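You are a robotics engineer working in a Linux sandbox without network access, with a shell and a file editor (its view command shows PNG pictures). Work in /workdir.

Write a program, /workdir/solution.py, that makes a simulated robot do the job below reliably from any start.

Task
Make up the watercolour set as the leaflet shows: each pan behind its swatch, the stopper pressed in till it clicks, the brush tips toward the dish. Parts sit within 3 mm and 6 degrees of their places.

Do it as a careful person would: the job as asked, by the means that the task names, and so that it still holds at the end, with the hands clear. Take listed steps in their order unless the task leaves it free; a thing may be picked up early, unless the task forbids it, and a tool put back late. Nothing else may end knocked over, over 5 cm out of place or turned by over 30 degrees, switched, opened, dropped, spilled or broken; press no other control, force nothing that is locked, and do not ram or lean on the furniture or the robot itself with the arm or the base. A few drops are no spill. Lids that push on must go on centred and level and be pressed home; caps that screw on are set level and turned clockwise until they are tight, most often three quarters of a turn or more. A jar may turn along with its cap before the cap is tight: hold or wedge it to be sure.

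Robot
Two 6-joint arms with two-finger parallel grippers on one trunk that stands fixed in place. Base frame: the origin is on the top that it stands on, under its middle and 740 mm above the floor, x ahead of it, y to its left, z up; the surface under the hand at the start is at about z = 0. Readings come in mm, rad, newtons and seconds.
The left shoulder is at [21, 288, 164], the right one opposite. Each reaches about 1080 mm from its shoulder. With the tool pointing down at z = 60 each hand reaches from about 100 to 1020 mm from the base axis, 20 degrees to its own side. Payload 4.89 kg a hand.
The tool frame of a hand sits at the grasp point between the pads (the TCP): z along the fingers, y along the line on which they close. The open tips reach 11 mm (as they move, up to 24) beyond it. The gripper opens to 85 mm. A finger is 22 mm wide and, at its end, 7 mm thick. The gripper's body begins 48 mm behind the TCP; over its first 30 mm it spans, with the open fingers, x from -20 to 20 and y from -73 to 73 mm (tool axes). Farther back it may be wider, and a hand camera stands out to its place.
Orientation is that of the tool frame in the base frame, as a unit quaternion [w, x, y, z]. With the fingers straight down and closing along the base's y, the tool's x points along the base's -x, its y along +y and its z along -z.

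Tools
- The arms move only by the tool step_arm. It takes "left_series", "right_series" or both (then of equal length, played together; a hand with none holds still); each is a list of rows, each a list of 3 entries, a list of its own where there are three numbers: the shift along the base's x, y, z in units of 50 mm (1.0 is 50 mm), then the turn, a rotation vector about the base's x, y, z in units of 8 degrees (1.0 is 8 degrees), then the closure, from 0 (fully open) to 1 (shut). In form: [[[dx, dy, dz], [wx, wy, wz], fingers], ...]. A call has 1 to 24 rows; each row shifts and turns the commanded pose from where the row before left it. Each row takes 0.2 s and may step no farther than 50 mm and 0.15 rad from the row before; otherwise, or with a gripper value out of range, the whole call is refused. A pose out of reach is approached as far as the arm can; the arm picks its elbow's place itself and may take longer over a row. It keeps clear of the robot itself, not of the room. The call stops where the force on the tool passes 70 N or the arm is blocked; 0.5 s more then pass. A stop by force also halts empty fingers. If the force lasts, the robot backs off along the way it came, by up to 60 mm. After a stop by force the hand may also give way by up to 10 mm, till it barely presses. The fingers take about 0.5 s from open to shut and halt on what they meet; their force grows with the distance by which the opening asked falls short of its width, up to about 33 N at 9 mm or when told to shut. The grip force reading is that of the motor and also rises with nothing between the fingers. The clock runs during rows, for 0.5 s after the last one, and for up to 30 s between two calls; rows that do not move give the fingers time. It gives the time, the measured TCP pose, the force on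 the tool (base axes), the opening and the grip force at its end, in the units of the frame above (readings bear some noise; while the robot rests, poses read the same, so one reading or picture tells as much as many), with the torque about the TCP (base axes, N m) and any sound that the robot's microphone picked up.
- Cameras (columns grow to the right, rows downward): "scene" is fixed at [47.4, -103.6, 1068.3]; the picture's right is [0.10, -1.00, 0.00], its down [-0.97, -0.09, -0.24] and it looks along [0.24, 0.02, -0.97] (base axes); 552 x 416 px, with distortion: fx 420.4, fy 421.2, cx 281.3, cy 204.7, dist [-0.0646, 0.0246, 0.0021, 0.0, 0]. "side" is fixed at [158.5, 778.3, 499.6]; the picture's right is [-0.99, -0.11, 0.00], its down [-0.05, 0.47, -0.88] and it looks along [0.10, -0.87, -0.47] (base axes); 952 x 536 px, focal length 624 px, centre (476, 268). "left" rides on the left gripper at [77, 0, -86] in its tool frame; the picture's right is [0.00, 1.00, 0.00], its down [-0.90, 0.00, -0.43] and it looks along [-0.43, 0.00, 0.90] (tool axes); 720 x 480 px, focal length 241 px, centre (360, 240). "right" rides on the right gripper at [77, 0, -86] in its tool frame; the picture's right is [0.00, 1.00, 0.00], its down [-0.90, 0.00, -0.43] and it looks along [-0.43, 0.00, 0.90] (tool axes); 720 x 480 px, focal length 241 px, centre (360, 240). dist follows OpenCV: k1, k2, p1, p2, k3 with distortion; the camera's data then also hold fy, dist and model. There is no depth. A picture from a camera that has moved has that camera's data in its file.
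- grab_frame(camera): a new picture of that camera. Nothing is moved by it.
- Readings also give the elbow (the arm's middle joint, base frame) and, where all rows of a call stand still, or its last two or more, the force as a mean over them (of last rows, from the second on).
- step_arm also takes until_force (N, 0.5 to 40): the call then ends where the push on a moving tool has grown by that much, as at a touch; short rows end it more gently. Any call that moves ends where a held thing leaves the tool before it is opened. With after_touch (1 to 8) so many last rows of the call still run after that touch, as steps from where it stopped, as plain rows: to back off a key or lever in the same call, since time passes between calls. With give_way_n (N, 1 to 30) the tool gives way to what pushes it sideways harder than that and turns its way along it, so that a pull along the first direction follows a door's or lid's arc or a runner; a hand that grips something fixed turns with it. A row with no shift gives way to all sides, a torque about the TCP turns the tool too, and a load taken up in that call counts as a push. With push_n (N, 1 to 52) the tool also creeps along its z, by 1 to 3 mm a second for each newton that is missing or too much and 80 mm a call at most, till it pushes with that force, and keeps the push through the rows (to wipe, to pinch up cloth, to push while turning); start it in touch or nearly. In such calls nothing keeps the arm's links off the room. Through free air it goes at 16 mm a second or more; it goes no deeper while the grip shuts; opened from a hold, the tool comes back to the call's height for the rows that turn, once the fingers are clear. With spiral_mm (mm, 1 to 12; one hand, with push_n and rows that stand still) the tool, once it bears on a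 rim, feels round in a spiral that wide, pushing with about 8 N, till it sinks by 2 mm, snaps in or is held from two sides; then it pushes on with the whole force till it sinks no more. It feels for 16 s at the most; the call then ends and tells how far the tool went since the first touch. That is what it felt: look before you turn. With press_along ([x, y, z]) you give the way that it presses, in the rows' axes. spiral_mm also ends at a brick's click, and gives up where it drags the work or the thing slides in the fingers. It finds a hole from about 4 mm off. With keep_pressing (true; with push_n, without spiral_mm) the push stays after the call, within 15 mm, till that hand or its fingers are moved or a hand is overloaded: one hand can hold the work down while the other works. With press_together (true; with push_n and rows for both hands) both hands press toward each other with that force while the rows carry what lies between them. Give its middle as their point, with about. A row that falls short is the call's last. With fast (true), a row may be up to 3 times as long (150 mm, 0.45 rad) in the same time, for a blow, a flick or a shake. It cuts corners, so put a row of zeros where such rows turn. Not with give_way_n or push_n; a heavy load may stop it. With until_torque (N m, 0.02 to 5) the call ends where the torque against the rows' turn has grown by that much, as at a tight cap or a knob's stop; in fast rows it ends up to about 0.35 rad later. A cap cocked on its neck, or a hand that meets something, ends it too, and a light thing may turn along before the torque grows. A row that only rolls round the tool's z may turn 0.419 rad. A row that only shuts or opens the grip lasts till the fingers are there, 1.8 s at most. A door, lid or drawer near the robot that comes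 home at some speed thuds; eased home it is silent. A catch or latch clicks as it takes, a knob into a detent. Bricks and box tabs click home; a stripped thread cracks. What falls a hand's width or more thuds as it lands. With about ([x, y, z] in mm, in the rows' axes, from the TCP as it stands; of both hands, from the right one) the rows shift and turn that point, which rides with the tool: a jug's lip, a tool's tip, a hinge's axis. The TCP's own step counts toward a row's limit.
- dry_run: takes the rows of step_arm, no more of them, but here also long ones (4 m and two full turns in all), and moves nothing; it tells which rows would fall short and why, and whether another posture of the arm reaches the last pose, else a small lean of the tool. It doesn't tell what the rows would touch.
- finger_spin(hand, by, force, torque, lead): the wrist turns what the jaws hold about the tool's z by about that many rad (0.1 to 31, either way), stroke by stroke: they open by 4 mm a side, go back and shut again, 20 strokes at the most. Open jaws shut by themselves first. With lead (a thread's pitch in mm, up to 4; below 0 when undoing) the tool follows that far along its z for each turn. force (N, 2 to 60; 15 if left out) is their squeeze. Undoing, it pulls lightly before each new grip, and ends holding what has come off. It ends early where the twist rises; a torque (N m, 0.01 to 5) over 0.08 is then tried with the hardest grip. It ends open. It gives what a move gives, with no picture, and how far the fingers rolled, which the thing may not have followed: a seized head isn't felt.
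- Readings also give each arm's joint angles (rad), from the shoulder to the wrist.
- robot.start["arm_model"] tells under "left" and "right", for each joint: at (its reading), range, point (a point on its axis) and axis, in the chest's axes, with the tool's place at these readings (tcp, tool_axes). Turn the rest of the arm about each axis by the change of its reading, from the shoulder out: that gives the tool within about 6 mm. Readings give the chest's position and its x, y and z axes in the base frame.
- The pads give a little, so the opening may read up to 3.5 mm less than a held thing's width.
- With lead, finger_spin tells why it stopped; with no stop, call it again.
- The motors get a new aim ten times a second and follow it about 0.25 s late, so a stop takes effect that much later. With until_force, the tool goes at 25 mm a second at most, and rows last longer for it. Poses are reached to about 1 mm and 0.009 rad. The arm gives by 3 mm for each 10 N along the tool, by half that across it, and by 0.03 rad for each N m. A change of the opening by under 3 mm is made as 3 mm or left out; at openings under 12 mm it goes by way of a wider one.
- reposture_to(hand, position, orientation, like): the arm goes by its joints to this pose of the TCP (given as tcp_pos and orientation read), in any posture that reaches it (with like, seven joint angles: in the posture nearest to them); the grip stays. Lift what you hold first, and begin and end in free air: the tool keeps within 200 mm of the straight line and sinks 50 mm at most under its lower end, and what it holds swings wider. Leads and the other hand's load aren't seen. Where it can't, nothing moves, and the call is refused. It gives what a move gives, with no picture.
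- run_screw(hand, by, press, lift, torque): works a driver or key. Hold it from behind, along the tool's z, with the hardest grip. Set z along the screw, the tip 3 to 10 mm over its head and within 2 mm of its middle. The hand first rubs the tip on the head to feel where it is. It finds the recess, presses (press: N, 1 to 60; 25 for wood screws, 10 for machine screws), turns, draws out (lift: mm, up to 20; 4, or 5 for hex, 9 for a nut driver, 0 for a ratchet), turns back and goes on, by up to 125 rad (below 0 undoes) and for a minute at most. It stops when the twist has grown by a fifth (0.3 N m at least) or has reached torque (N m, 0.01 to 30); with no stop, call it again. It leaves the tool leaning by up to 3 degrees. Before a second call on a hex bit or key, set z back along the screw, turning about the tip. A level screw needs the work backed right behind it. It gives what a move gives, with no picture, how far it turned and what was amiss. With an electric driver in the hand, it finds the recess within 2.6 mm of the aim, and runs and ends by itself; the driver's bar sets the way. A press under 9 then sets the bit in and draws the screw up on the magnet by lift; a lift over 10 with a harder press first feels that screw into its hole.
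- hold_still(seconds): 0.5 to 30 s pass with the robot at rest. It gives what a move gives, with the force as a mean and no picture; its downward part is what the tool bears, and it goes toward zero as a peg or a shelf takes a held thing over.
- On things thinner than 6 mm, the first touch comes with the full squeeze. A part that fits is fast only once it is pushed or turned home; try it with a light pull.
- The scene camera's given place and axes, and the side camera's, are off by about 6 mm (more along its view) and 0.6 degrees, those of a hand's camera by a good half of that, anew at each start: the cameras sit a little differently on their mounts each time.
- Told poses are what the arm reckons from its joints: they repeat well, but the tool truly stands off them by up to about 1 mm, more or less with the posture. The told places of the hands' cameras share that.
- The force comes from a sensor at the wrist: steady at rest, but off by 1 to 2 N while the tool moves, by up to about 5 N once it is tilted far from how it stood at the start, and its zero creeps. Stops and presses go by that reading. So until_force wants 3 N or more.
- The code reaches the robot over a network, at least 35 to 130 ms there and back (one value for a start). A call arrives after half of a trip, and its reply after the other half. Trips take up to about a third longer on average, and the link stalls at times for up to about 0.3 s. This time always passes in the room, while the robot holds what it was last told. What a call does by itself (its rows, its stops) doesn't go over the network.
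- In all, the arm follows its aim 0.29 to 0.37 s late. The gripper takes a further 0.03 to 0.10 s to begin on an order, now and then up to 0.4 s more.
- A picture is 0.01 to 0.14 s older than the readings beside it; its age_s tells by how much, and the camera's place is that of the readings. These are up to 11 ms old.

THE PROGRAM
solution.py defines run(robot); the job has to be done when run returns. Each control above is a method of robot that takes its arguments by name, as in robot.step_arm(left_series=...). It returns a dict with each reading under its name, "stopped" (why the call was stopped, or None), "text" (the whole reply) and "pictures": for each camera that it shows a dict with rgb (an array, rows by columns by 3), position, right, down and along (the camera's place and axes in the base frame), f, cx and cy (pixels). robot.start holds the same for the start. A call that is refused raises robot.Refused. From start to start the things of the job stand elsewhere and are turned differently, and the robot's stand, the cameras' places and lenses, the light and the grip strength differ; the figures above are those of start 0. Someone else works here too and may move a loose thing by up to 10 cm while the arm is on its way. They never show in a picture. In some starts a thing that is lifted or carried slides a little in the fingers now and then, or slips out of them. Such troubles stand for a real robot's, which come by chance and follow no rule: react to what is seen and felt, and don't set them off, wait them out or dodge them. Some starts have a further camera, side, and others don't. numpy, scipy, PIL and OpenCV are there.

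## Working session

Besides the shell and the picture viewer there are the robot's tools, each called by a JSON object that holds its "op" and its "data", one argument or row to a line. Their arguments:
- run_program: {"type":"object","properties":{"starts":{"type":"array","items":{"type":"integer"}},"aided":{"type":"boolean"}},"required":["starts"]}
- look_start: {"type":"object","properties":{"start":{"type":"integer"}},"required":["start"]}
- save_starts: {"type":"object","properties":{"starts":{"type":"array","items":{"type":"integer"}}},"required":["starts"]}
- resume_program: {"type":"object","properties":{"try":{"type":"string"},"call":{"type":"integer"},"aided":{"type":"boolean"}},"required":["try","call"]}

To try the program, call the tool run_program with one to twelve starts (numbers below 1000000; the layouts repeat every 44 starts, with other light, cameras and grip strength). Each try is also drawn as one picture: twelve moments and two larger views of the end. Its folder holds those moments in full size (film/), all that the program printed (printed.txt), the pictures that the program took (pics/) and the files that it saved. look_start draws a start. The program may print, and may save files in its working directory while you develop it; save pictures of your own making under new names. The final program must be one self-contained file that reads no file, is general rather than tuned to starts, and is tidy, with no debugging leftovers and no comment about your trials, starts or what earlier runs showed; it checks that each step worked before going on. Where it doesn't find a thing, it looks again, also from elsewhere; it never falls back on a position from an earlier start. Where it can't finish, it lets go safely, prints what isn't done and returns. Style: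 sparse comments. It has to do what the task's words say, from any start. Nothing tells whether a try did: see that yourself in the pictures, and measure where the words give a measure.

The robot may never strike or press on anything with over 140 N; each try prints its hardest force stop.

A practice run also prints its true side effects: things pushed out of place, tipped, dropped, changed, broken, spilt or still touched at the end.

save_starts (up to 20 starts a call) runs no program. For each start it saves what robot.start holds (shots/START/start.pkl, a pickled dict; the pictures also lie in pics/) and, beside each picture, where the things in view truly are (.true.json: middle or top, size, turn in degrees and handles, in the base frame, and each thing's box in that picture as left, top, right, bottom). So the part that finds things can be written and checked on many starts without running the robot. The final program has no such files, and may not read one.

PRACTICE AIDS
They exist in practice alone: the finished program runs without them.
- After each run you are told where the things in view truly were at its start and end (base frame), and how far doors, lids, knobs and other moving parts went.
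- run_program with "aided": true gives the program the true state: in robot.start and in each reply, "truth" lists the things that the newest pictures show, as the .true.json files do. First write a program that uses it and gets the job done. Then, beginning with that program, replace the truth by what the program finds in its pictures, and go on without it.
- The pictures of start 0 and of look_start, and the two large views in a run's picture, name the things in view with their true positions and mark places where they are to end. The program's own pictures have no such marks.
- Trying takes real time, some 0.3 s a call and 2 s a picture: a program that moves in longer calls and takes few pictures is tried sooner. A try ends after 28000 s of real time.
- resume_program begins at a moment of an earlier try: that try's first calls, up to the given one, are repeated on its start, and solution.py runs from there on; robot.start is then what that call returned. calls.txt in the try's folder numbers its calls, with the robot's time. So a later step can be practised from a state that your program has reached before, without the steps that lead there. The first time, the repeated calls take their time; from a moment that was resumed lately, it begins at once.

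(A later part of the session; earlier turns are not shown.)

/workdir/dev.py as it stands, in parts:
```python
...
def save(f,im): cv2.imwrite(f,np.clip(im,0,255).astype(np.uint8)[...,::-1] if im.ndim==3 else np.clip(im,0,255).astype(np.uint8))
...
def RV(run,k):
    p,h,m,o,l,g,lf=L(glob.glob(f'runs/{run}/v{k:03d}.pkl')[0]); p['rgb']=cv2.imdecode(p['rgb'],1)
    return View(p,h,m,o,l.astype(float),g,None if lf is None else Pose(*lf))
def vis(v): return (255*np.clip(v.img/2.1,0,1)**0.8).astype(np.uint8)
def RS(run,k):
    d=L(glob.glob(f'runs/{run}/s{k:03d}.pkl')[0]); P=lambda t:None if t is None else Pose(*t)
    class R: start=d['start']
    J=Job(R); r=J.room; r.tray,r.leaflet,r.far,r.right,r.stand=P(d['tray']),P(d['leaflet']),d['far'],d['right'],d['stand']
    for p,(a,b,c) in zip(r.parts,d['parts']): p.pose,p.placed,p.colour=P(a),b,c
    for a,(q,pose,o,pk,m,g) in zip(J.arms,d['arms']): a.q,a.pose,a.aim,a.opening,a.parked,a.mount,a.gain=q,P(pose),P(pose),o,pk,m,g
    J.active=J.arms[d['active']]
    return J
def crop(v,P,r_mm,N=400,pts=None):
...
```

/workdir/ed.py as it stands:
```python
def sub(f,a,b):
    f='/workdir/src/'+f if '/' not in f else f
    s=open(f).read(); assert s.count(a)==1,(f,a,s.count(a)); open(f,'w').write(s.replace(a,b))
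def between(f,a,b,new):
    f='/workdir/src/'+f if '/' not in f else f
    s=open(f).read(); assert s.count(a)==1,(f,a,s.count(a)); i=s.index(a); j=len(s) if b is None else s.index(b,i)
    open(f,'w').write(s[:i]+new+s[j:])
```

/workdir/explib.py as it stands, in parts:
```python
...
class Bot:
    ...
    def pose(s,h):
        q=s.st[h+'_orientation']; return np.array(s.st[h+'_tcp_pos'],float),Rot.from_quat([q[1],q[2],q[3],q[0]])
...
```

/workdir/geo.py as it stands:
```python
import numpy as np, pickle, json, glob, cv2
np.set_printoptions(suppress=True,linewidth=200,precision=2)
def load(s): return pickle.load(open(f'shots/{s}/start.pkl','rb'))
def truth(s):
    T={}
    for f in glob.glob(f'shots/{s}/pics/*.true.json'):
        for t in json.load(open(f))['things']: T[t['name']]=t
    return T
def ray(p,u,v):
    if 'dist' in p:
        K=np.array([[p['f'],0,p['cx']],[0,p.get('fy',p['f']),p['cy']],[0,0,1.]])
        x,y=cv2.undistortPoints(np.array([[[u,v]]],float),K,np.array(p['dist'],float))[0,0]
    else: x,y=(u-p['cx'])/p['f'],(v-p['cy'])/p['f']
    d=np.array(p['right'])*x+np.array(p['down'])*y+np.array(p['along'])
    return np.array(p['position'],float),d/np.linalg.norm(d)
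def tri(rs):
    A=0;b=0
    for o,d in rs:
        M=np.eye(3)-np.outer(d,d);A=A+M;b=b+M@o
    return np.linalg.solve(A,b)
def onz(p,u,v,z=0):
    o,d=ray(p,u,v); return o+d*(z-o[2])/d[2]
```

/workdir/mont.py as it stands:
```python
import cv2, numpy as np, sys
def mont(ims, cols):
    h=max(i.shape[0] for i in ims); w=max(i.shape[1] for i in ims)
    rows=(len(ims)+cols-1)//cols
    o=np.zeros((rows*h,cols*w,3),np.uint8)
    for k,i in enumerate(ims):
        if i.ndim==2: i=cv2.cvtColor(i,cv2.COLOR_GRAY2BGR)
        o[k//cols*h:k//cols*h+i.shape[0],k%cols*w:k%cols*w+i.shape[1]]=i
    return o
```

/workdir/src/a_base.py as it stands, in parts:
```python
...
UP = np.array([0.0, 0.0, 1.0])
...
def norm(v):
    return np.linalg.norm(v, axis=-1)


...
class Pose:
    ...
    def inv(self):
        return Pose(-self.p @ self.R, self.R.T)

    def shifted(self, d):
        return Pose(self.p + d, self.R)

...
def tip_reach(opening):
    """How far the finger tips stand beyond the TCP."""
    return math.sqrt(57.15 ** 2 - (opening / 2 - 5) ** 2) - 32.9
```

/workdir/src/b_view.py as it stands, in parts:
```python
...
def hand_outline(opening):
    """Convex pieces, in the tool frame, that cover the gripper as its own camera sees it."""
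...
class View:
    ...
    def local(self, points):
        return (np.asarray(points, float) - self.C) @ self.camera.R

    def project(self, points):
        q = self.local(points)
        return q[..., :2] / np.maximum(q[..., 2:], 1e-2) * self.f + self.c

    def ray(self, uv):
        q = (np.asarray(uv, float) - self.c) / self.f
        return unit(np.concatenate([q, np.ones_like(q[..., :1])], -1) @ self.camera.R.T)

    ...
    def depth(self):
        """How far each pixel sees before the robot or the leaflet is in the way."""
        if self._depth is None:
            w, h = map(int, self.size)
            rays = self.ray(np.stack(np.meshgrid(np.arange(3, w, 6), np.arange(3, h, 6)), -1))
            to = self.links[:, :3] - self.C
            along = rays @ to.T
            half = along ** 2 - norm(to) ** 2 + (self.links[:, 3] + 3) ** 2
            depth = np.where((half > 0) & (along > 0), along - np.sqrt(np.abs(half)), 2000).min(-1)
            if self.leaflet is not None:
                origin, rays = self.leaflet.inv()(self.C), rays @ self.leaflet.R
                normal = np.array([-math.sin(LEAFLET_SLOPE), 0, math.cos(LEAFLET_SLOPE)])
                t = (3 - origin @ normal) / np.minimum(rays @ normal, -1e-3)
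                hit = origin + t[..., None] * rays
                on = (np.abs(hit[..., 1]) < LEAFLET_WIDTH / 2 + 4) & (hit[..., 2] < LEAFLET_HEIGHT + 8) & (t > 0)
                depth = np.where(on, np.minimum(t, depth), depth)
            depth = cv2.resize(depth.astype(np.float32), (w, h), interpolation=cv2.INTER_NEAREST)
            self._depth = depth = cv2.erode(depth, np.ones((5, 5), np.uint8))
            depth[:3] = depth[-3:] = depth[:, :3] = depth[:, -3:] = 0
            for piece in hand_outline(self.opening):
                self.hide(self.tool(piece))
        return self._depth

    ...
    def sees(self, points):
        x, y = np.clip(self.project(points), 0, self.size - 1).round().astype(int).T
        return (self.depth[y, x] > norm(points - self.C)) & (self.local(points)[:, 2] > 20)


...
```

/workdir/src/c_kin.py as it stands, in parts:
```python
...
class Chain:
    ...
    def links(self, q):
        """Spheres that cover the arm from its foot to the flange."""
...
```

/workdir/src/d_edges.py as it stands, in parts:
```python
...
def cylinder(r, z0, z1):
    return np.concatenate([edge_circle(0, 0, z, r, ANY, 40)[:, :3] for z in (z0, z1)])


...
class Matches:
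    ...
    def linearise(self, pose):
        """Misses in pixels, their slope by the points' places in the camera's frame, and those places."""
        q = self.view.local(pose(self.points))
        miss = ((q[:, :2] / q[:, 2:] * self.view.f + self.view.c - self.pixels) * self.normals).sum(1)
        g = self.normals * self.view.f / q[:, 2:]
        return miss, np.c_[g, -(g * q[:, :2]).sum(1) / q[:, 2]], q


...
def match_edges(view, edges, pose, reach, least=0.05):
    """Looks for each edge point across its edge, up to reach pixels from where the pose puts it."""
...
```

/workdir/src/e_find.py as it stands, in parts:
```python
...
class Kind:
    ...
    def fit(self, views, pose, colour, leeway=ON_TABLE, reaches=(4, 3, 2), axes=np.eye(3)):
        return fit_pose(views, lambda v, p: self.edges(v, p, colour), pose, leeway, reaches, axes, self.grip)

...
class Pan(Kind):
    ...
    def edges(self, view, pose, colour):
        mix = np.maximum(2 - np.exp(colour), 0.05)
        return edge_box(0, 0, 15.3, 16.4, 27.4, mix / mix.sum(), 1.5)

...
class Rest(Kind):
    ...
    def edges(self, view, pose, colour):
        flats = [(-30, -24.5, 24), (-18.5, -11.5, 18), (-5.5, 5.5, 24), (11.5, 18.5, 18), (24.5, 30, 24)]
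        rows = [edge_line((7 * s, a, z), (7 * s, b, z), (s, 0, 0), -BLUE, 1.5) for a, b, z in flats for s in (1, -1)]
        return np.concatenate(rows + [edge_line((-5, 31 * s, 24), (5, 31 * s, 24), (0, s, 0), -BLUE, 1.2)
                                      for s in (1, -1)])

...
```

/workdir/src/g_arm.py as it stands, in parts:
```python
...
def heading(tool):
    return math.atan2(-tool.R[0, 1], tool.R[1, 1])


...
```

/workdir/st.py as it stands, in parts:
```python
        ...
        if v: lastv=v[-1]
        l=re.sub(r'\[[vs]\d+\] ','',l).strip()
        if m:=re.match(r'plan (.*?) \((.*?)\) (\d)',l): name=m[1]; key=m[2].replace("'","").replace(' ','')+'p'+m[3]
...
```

View /workdir/v/a.png

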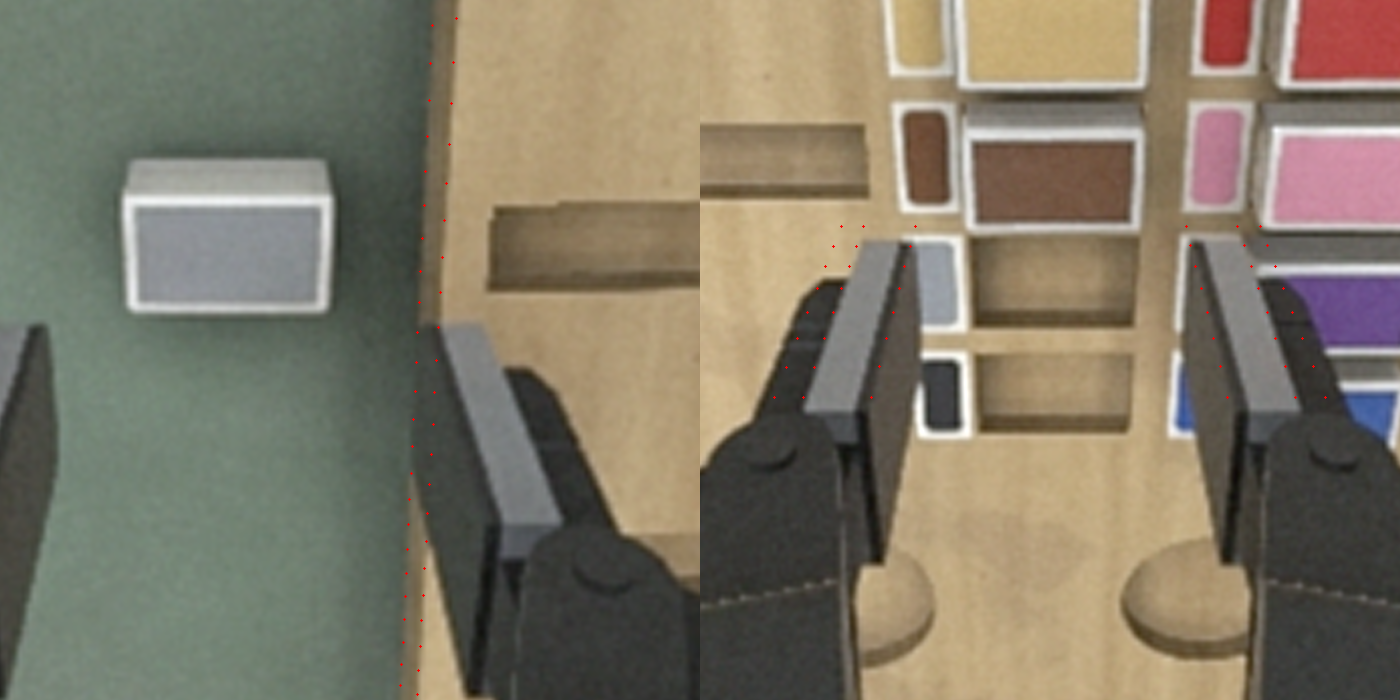

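```bash
cd /workdir && cat > u12.py <<'E'
from dev import *
v=RV('014_start3',57); h=v.opening/2; t=tip_reach(v.opening); print(h,t)
P=v.tool([0,0,10]); c=v.project(P); r=45*v.f[0]/v.local(P)[2]; S=700/(2*r)
for name,px in dict(pad_in=(1190,243),pad_out=(1235,243),padb_in=(1245,413),padb_out=(1298,413),l0=(1278,280),l1=(1303,300),l2=(1355,415),k=(1400,470),Lpad_in=(915,243),Lpad_out=(866,243),Lb=(807,413),L0=(822,281),L1=(797,300),L2=(748,420)).items():
    uv=c-r+(np.array(px)-[700,0])/S
    d=v.tool.R.T@v.ray(uv); o=v.tool.inv()(v.C)
    print(name,[np.round((lambda p:(abs(p[1])-h,t-p[2]))(o+d*(x-o[0])/d[0]),1).tolist() for x in (11,9,7,5)])
E
python u12.py; python - <<'E'
import cv2
im=cv2.imread('/workdir/runs/014_start3/film.png'); print(im.shape)
E
ls runs/014_start3/film | head -20; grep -A40 "plan back brush" runs/014_start6/printed.txt | cut -c1-170 | tail -22
```

```text
18.35 22.66887618082626
pad_in [[0.0, 4.4], [0.6, 1.1], [1.1, -2.2], [1.7, -5.5]]
pad_out [[5.9, 4.4], [6.6, 1.1], [7.4, -2.2], [8.1, -5.5]]
padb_in [[1.4, 37.4], [2.0, 35.1], [2.5, 32.8], [3.1, 30.5]]
padb_out [[6.7, 37.4], [7.4, 35.1], [8.2, 32.8], [8.9, 30.5]]
l0 [[9.7, 13.2], [10.6, 10.2], [11.4, 7.1], [12.2, 4.1]]
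l1 [[11.8, 17.5], [12.7, 14.6], [13.6, 11.7], [14.5, 8.8]]
l2 [[12.4, 37.7], [13.3, 35.4], [14.2, 33.1], [15.1, 30.8]]
k [[14.4, 45.3], [15.4, 43.2], [16.4, 41.1], [17.3, 39.1]]
Lpad_in [[-0.6, 4.3], [-0.1, 1.0], [0.5, -2.3], [1.0, -5.6]]
Lpad_out [[5.8, 4.3], [6.6, 1.0], [7.3, -2.3], [8.1, -5.6]]
Lb [[6.1, 37.4], [6.8, 35.1], [7.6, 32.8], [8.3, 30.4]]
L0 [[9.7, 13.4], [10.6, 10.3], [11.4, 7.3], [12.3, 4.2]]
L1 [[11.8, 17.4], [12.7, 14.5], [13.7, 11.6], [14.6, 8.7]]
L2 [[11.7, 38.4], [12.7, 36.2], [13.6, 33.9], [14.5, 31.6]]
(1000, 1280, 3)
00_0s.png
01_25s.png
02_68s.png
03_90s.png
04_131s.png
05_163s.png
06_238s.png
07_297s.png
08_412s.png
09_512s.png
10_669s.png
11_721s.png
at [-0.01  0.68  0.23]
grip 11.6 [-1.12  0.11 -0.67]
[v114] held 0.91 [22.48  0.44 20.32] bias [ 0.02  0.01 -0.02] [-0.    0.33 -0.02]
[v115]   tray 0.93 173 [-0.23  0.48 -0.03] -0.02
  hand 0.81 slid [ 0.27 -0.06 -4.52] [ 0.01  4.71 -0.22] rel [ 0.18 -0.59 11.39] [-0.19  4.74 -0.43]
  down 0 miss [ 0.49  0.41 -0.06] end [0.49 0.71 0.04] [-0.9  0.4  0.4] stopped in row 6 ( None
[v116]   tray 0.94 189 [ 0.13  0.05 -0.19] 0.0
seated back brush 0.7 87 [-1.04  0.47  0.17] -0.11
[s28] plan front brush ('right', 180, 0) 0 25.0 822.1 True
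[v117] pre front brush 0.82 102 [-0.48  0.99 -0.  ]
at [ 0.05 -0.26  0.3 ]
grip 11.6 [-1.16  0.17 -0.51]
[v118] held 0.83 [21.88  0.6  21.02] bias [0.03 0.02 0.23] [-0.    0.43 -0.  ]
[v119]   tray 0.95 141 [-0.09 -0.17  0.09] 0.0
  hand 0.83 slid [ 0.01  0.01 -0.14] [ 0.    0.09 -0.05] rel [-0.4  -0.91 15.72] [-0.16  0.01 -0.13]
  down 0 miss [ 0.07 -0.44 -0.38] end [ 0.27  0.26 -0.68] [-2.1 -0.8  5.3]  None
[v120]   tray 0.95 158 [-0.11  0.08  0.07] -0.01
seated front brush 0.73 91 [-0.17  0.18 -0.06] 0.07
Not done: ['grey pan']

                                                                                                                                                                          
end
```

```bash
cd /workdir && cat > u13.py <<'E'
from dev import *
run=sys.argv[1]; ims=[]
for k in sys.argv[2:]:
    v=RV(run,int(k))
    im=cv2.resize(vis(v),(480,320),interpolation=cv2.INTER_AREA); cv2.putText(im,k,(5,20),0,0.7,(255,255,0),2); ims.append(im)
while len(ims)%3: ims.append(ims[0]*0)
save('v/a.png',np.vstack([np.hstack(ims[i:i+3]) for i in range(0,len(ims),3)]))
E
python u13.py 014_start6 102 105 107 110 112 115 116 119 120
```

```text
(no output)
```

View /workdir/v/a.png

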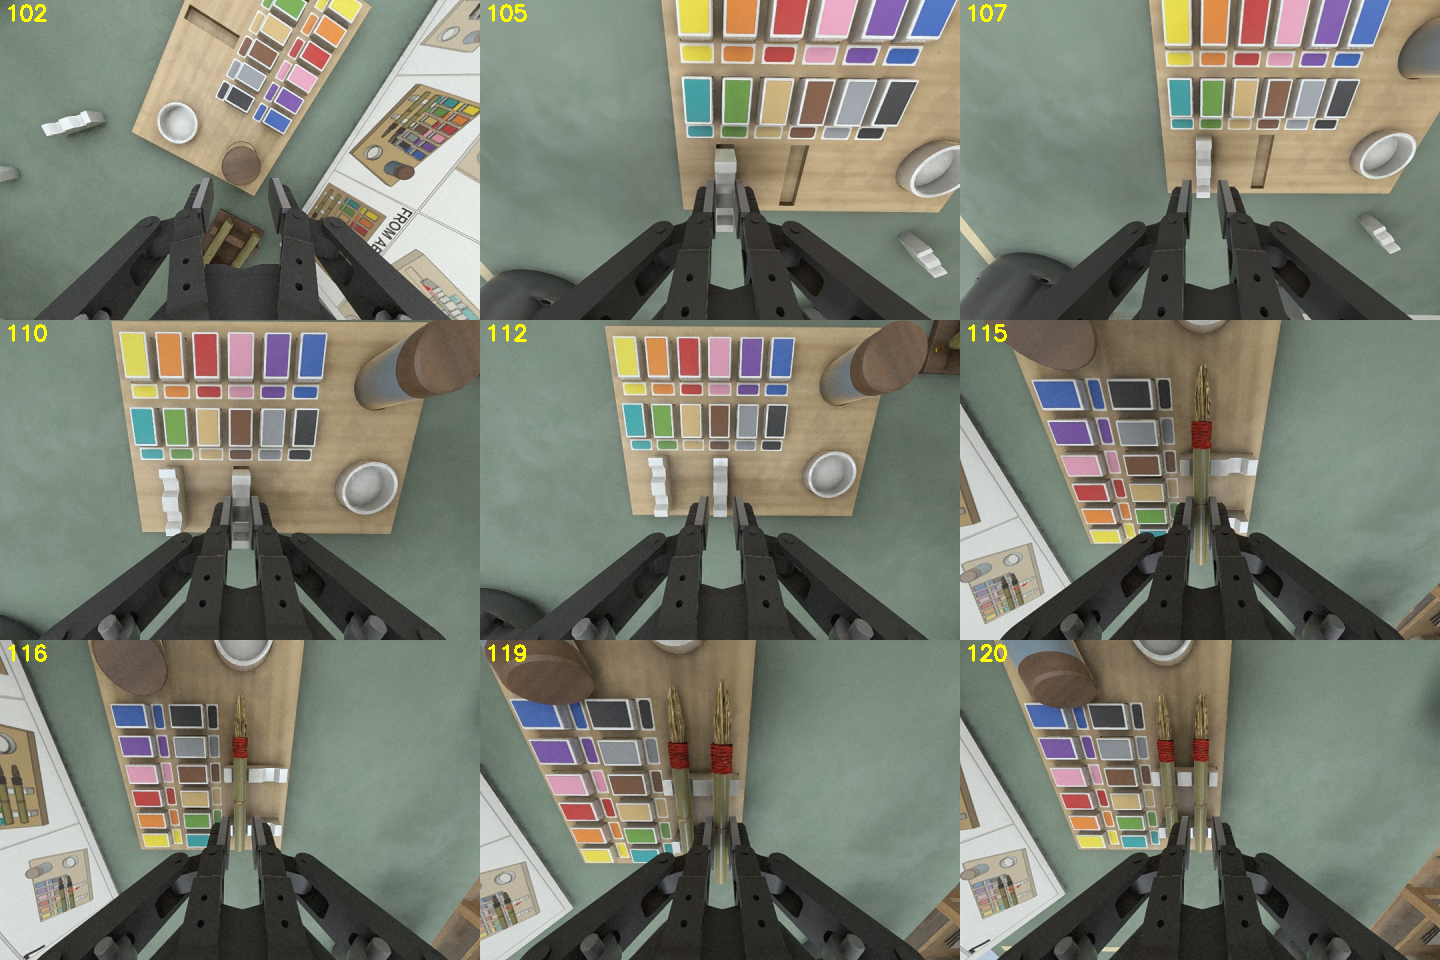

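```bash
cd /workdir && cat > u12.py <<'E'
from dev import *
ims=[]
for k in (100,101):
    v=RV('014_start8',k); im=vis(v); m=im.copy(); m[v.depth<400]//=2; m[v.depth<1]=0
    ims.append(np.vstack([im,m])); print(v.hand,v.tool.p,np.degrees(heading(v.tool)),v.C)
    d=cdist(v.links[:,:3],v.C[None])[:,0]-v.links[:,3]; i=np.argsort(d)[:5]; print(i,d[i],v.links[i])
save('v/a.png',np.hstack(ims))
J=RS('014_start8',15)
for a in J.arms: print(a.q,a.pose.p,a.parked)
E
python u12.py
```

```text
left [109.93 -18.02  76.47] 26.93894240604261 [ 58.38 -37.45 174.42]
[145 144 146 142 140] [63.36 67.37 70.51 73.63 74.79] [[-19.    0.  150.   26. ]
 [ -7.6   0.  120.   26. ]
 [-30.4   0.  180.   26. ]
 [ 60.  -14.   90.   14. ]
 [ 44.  -14.   90.   14. ]]
left [103.81 -20.3   34.77] 26.946780540115938 [ 52.28 -39.75 132.72]
[142 140 138 144 136] [36.48 36.57 41.48 46.99 50.11] [[ 60.  -14.   90.   14. ]
 [ 44.  -14.   90.   14. ]
 [ 28.  -14.   90.   14. ]
 [ -7.6   0.  120.   26. ]
 [ 12.  -14.   90.   14. ]]
[-0.4   0.2   1.86  1.75  1.34  0.62] [552.1 420.9 141.5] None
[-0.03 -0.27  1.58  1.32  1.57 -0.03] [ 430.3 -297.2  430.5] 0
```

View /workdir/v/a.png

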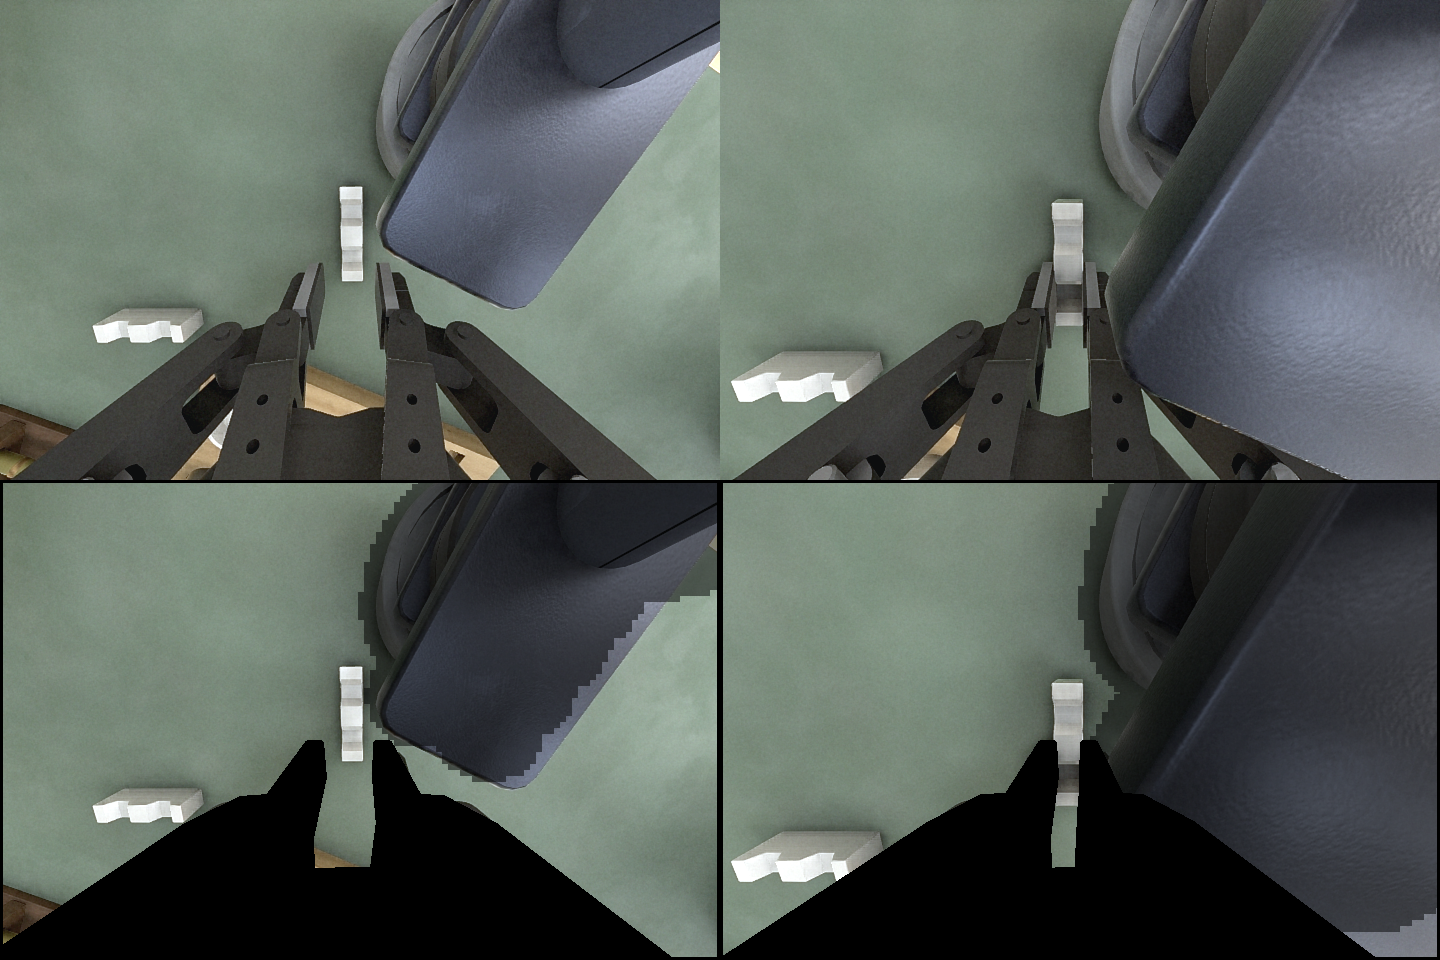

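```bash
cd /workdir && cat > rp.py <<'E'
from dev import *
import re
def picks(pattern):
    """(run, snapshot, name, key, pre, held, [hover], seated)"""
    out=[]
    for d in sorted(glob.glob('runs/'+pattern)):
        cur=None
        for l in open(d+'/printed.txt'):
            v=re.findall(r'\[v(\d+)\]',l); s=re.findall(r'\[s(\d+)\]',l)
            t=re.sub(r'\[[vs]\d+\] ','',l).strip()
            if v: lastv=int(v[-1])
            if m:=re.match(r'plan (.*?) (\(.*?\)) ',t):
                cur=dict(run=d[5:],snap=int(s[-1]),name=m[1],key=eval(m[2]),pre=None,held=None,hover=[],seated=None,ends=[]); out.append(cur)
            elif cur is None: continue
            elif t.startswith('pre '): cur['pre']=lastv
            elif t.startswith('held '): cur['held']=lastv
            elif t.startswith('hand '): cur['hover'].append(lastv)
            elif t.startswith('seated '): cur['seated']=lastv
            elif m:=re.match(r'down .*? end \[(.*?)\]',t): cur['ends'].append(np.array(m[1].split(),float))
    return out
def part_of(c):
    J=RS(c['run'],c['snap']); return J,[p for p in J.room.parts if p.name==c['name']][0]
def show(v,kind,pose,colour,r=45,N=400,reach=2):
    e=kind.edges(v,pose,colour); m=match_edges(v,e,pose,reach); miss=m.linearise(pose)[0]
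    P=pose([0,0,kind.size[2]/2]); c=v.project(P); rr=r*v.f[0]/v.local(P)[2]; S=N/(2*rr); im=crop(v,P,r,N)
    T=lambda uv:tuple(((uv-c+rr)*S).round().astype(int))
    for p,s in zip(pose(e[:,:3]),v.sees(pose(e[:,:3]))): cv2.circle(im,T(v.project(p)),1,(255,0,0) if s else (0,0,255),-1)
    for uv,k in zip(m.pixels,miss): cv2.circle(im,T(uv),1,(0,255,0) if abs(k)<0.9 else (255,255,0),-1)
    return im
def sheet(ims,n=4,f='v/a.png'):
    ims=list(ims)
    while len(ims)%n: ims.append(ims[0]*0)
    save(f,np.vstack([np.hstack(ims[i:i+n]) for i in range(0,len(ims),n)]))
def lab(im,s): cv2.putText(im,s,(5,18),0,0.55,(255,255,0),2); return im
E
cat > u12.py <<'E'
from rp import *
ims=[]
for c in picks('014_start[86]'):
    if 'rest' in c['name']:
        J,p=part_of(c); v=RV(c['run'],c['pre']); f=REST.fit([v],p.pose,None,reaches=(6,3,2)); ims.append(lab(show(v,REST,f.pose,None,42),f'{f.support:.2f}'))
        v=RV(c['run'],c['held']); f=REST.fit([v],f.pose,None); ims.append(lab(show(v,REST,f.pose,None,42),f'{f.support:.2f}'))
        print(c['run'],c['name'],p.pose.p,np.degrees(p.pose.yaw),f.pose.p,np.degrees(f.pose.yaw))
sheet(ims)
E
python u12.py
```

```text
Traceback (most recent call last):
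  File "/workdir/u12.py", line 3, in <module>
    for c in picks('014_start[86]'):
             ~~~~~^^^^^^^^^^^^^^^^^
  File "/workdir/rp.py", line 13, in picks
    cur=dict(run=d[5:],snap=int(s[-1]),name=m[1],key=eval(m[2]),pre=None,held=None,hover=[],seated=None,ends=[]); out.append(cur)
                                ~^^^^
IndexError: list index out of range
```

View /workdir/v/a.png

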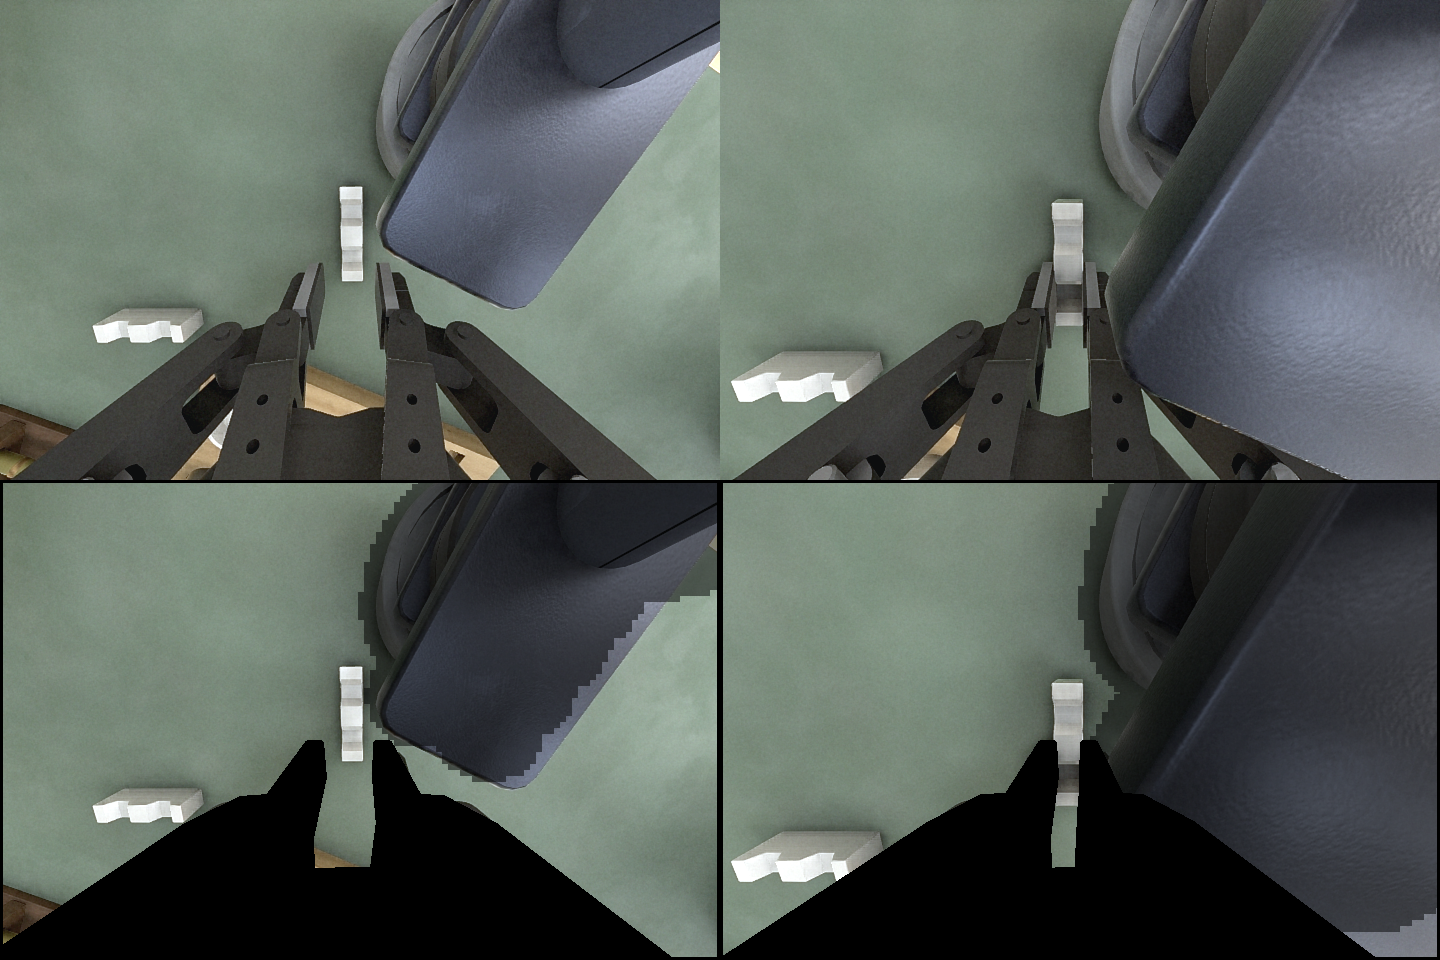

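```bash
cd /workdir && python - <<'E'
from ed import *
sub('/workdir/rp.py',"            if v: lastv=int(v[-1])\n","            if v: lastv=int(v[-1])\n            if s: lasts=int(s[-1])\n")
sub('/workdir/rp.py',"snap=int(s[-1])","snap=lasts")
E
python u12.py
```

```text
014_start6 left rest [ 111.04 -236.36   -0.  ] 110.98195983898539 [ 111.29 -236.86   -0.  ] 110.82063416469124
014_start6 right rest [ 200.74 -107.77    0.  ] 136.455974362926 [ 200.34 -107.46    0.  ] 136.51525266135684
014_start8 left rest [ 99.27 -23.07  -0.  ] 116.87255947555666 [ 99.58 -22.88  -0.  ] 115.06131888475244
014_start8 right rest [ 222.91 -130.13    0.  ] 26.931807613316856 [ 223.83 -130.8     0.  ] 27.066950604150325
```

View /workdir/v/a.png

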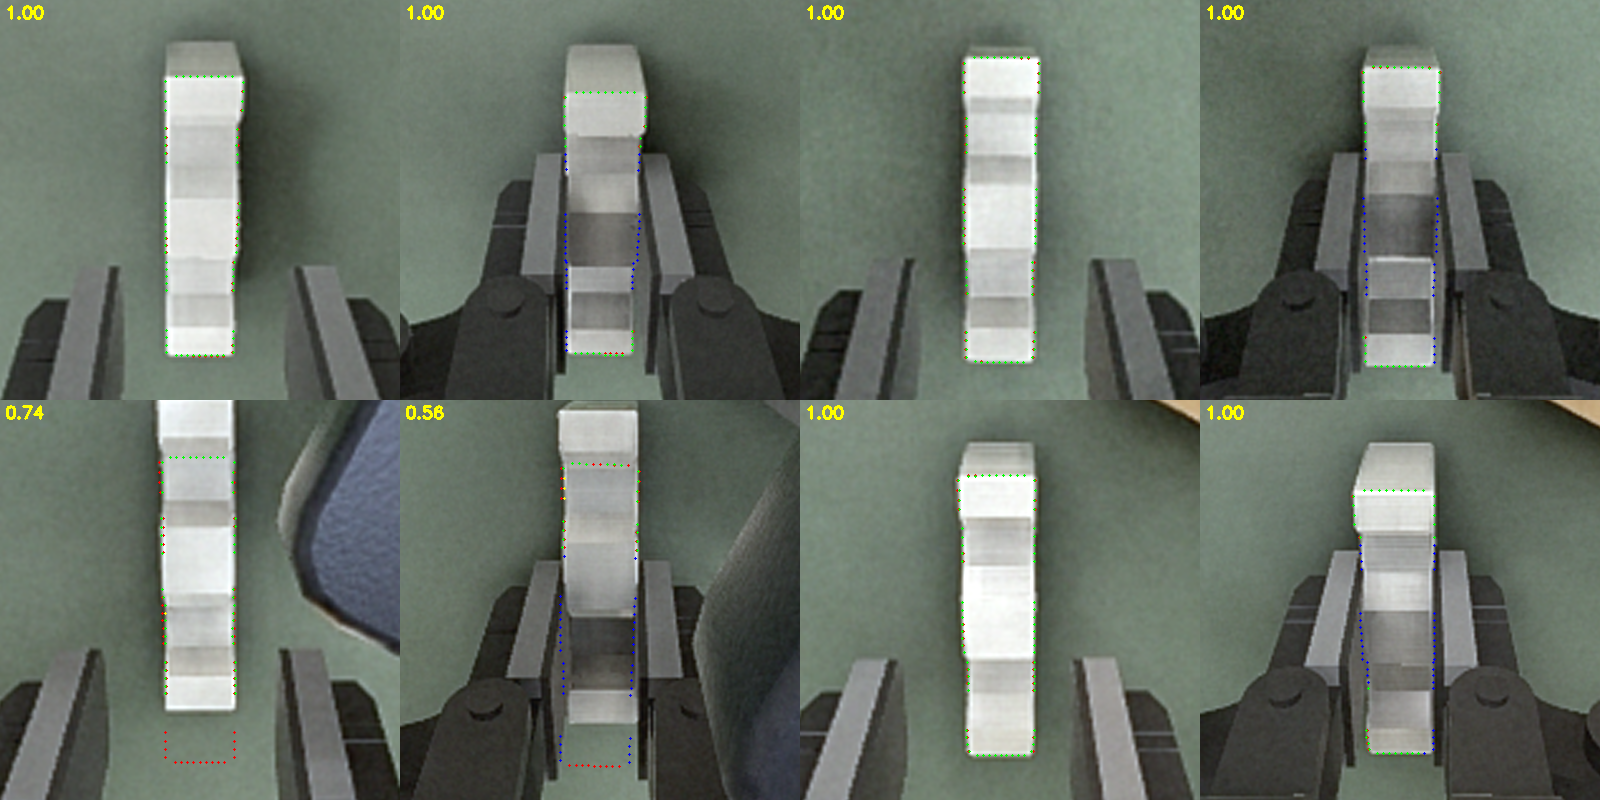

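```bash
cd /workdir && cat > u12.py <<'E'
from rp import *
ims=[]; name=sys.argv[1]; R=float(sys.argv[3])
for c in picks(sys.argv[2]):
    if name in c['name'] and c['seated']:
        J,p=part_of(c); K=p.kind; v=RV(c['run'],c['pre']); f=K.fit([v],p.pose,None,reaches=(6,3,2)); ims.append(lab(show(v,K,f.pose,None,R),f'{f.support:.2f}'))
        v=RV(c['run'],c['held']); f=K.fit([v],f.pose,None); ims.append(lab(show(v,K,f.pose,None,R),f'{f.support:.2f}')); held=v.tool.inv()@f.pose
        v=RV(c['run'],c['hover'][0]); f=K.fit([v],v.tool@held,None); ims.append(lab(show(v,K,f.pose,None,R),f'{f.support:.2f}'))
        v=RV(c['run'],c['seated']); f=K.fit([v],J.room.tray@p.place,None); ims.append(lab(show(v,K,f.pose,None,R),f'{f.support:.2f}'))
sheet(ims[:12])
E
python u12.py stopper '014_start[86]*' 30; cp v/a.png v/b.png; python u12.py stopper '014_start14' 30; python - <<'E'
import cv2,numpy as np
cv2.imwrite('/workdir/v/a.png',np.vstack([cv2.imread('/workdir/v/b.png'),cv2.imread('/workdir/v/a.png')]))
E
```

```text
(no output)
```

View /workdir/v/a.png

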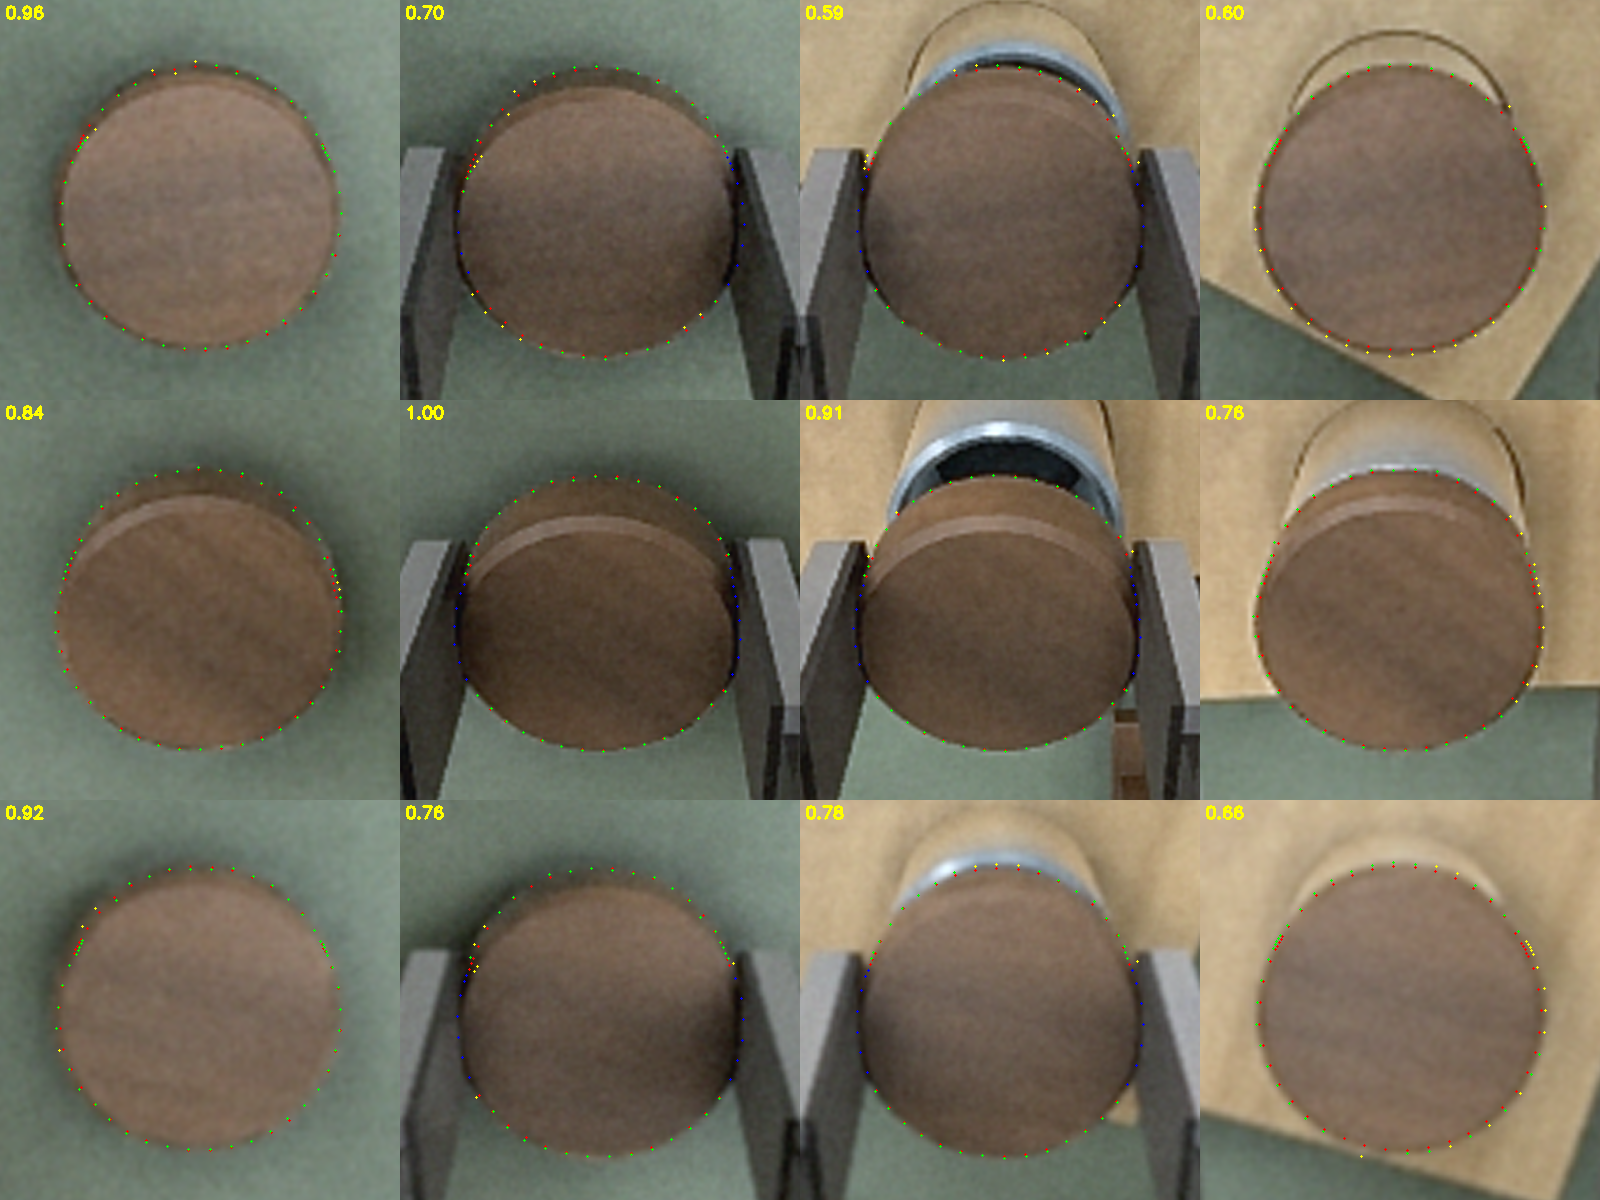

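```bash
cd /workdir && python - <<'E'
from ed import *
sub('b_view.py',"            for piece in hand_outline(self.opening):","            for piece in hand_outline(self.opening + 2.5):")
E
cat > u14.py <<'E'
from rp import *
D=[]
for c in picks('01[124]_start*'):
    if c['name']=='stopper' and c['seated']:
        J,p=part_of(c); D.append((p.pose,J.room.tray@p.place,[RV(c['run'],k) for k in (c['pre'],c['held'],c['seated'])]))
print(len(D)); K=STOPPER; res=[]
for R,ch,top,bot in itertools.product((20,20.3,20.6),(0,1,2),(20,21),(8,9)):
    K.head=np.r_[cylinder(R,bot,top-ch),cylinder(R-ch,top,top)]
    s=[]
    for p,q,(a,b,c) in D:
        f=K.fit([a],p,None,reaches=(6,3,2)); g=K.fit([b],f.pose,None); h=K.fit([c],q.shifted(1.4*UP),None); s.append((f.support,g.support,h.support,norm(h.pose.p[:2]-q.p[:2])))
    res.append((np.mean(s,0)[:3].sum(),R,ch,top,bot,np.mean(s,0),np.min(s,0)))
for r in sorted(res,key=lambda r:-r[0])[:6]: print(r)
print(res[0])
E
python u14.py; python u12.py pot '014_start[246]' 32; cp v/a.png v/b.png;  python u12.py 'back brush' '014_start[246]' 80
```

```text
14
(np.float64(2.56087929673456), 20.6, 1, 20, 8, array([0.93, 0.89, 0.74, 1.25]), array([0.69, 0.62, 0.15, 0.41]))
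(np.float64(2.5568150821440296), 20.6, 2, 21, 8, array([0.93, 0.89, 0.74, 1.25]), array([0.69, 0.59, 0.15, 0.41]))
(np.float64(2.550419824057042), 20.6, 0, 20, 9, array([0.94, 0.88, 0.74, 1.17]), array([0.71, 0.72, 0.17, 0.07]))
(np.float64(2.5454048368991975), 20.6, 1, 21, 9, array([0.94, 0.87, 0.74, 1.17]), array([0.71, 0.58, 0.17, 0.07]))
(np.float64(2.5407234603346835), 20.3, 1, 21, 8, array([0.93, 0.87, 0.74, 1.15]), array([0.72, 0.73, 0.14, 0.06]))
(np.float64(2.539567557443039), 20.3, 1, 21, 9, array([0.92, 0.89, 0.73, 1.14]), array([0.65, 0.78, 0.1 , 0.12]))
(np.float64(2.3861555833676684), 20, 0, 20, 8, array([0.89, 0.79, 0.7 , 0.99]), array([0.66, 0.68, 0.16, 0.04]))
```

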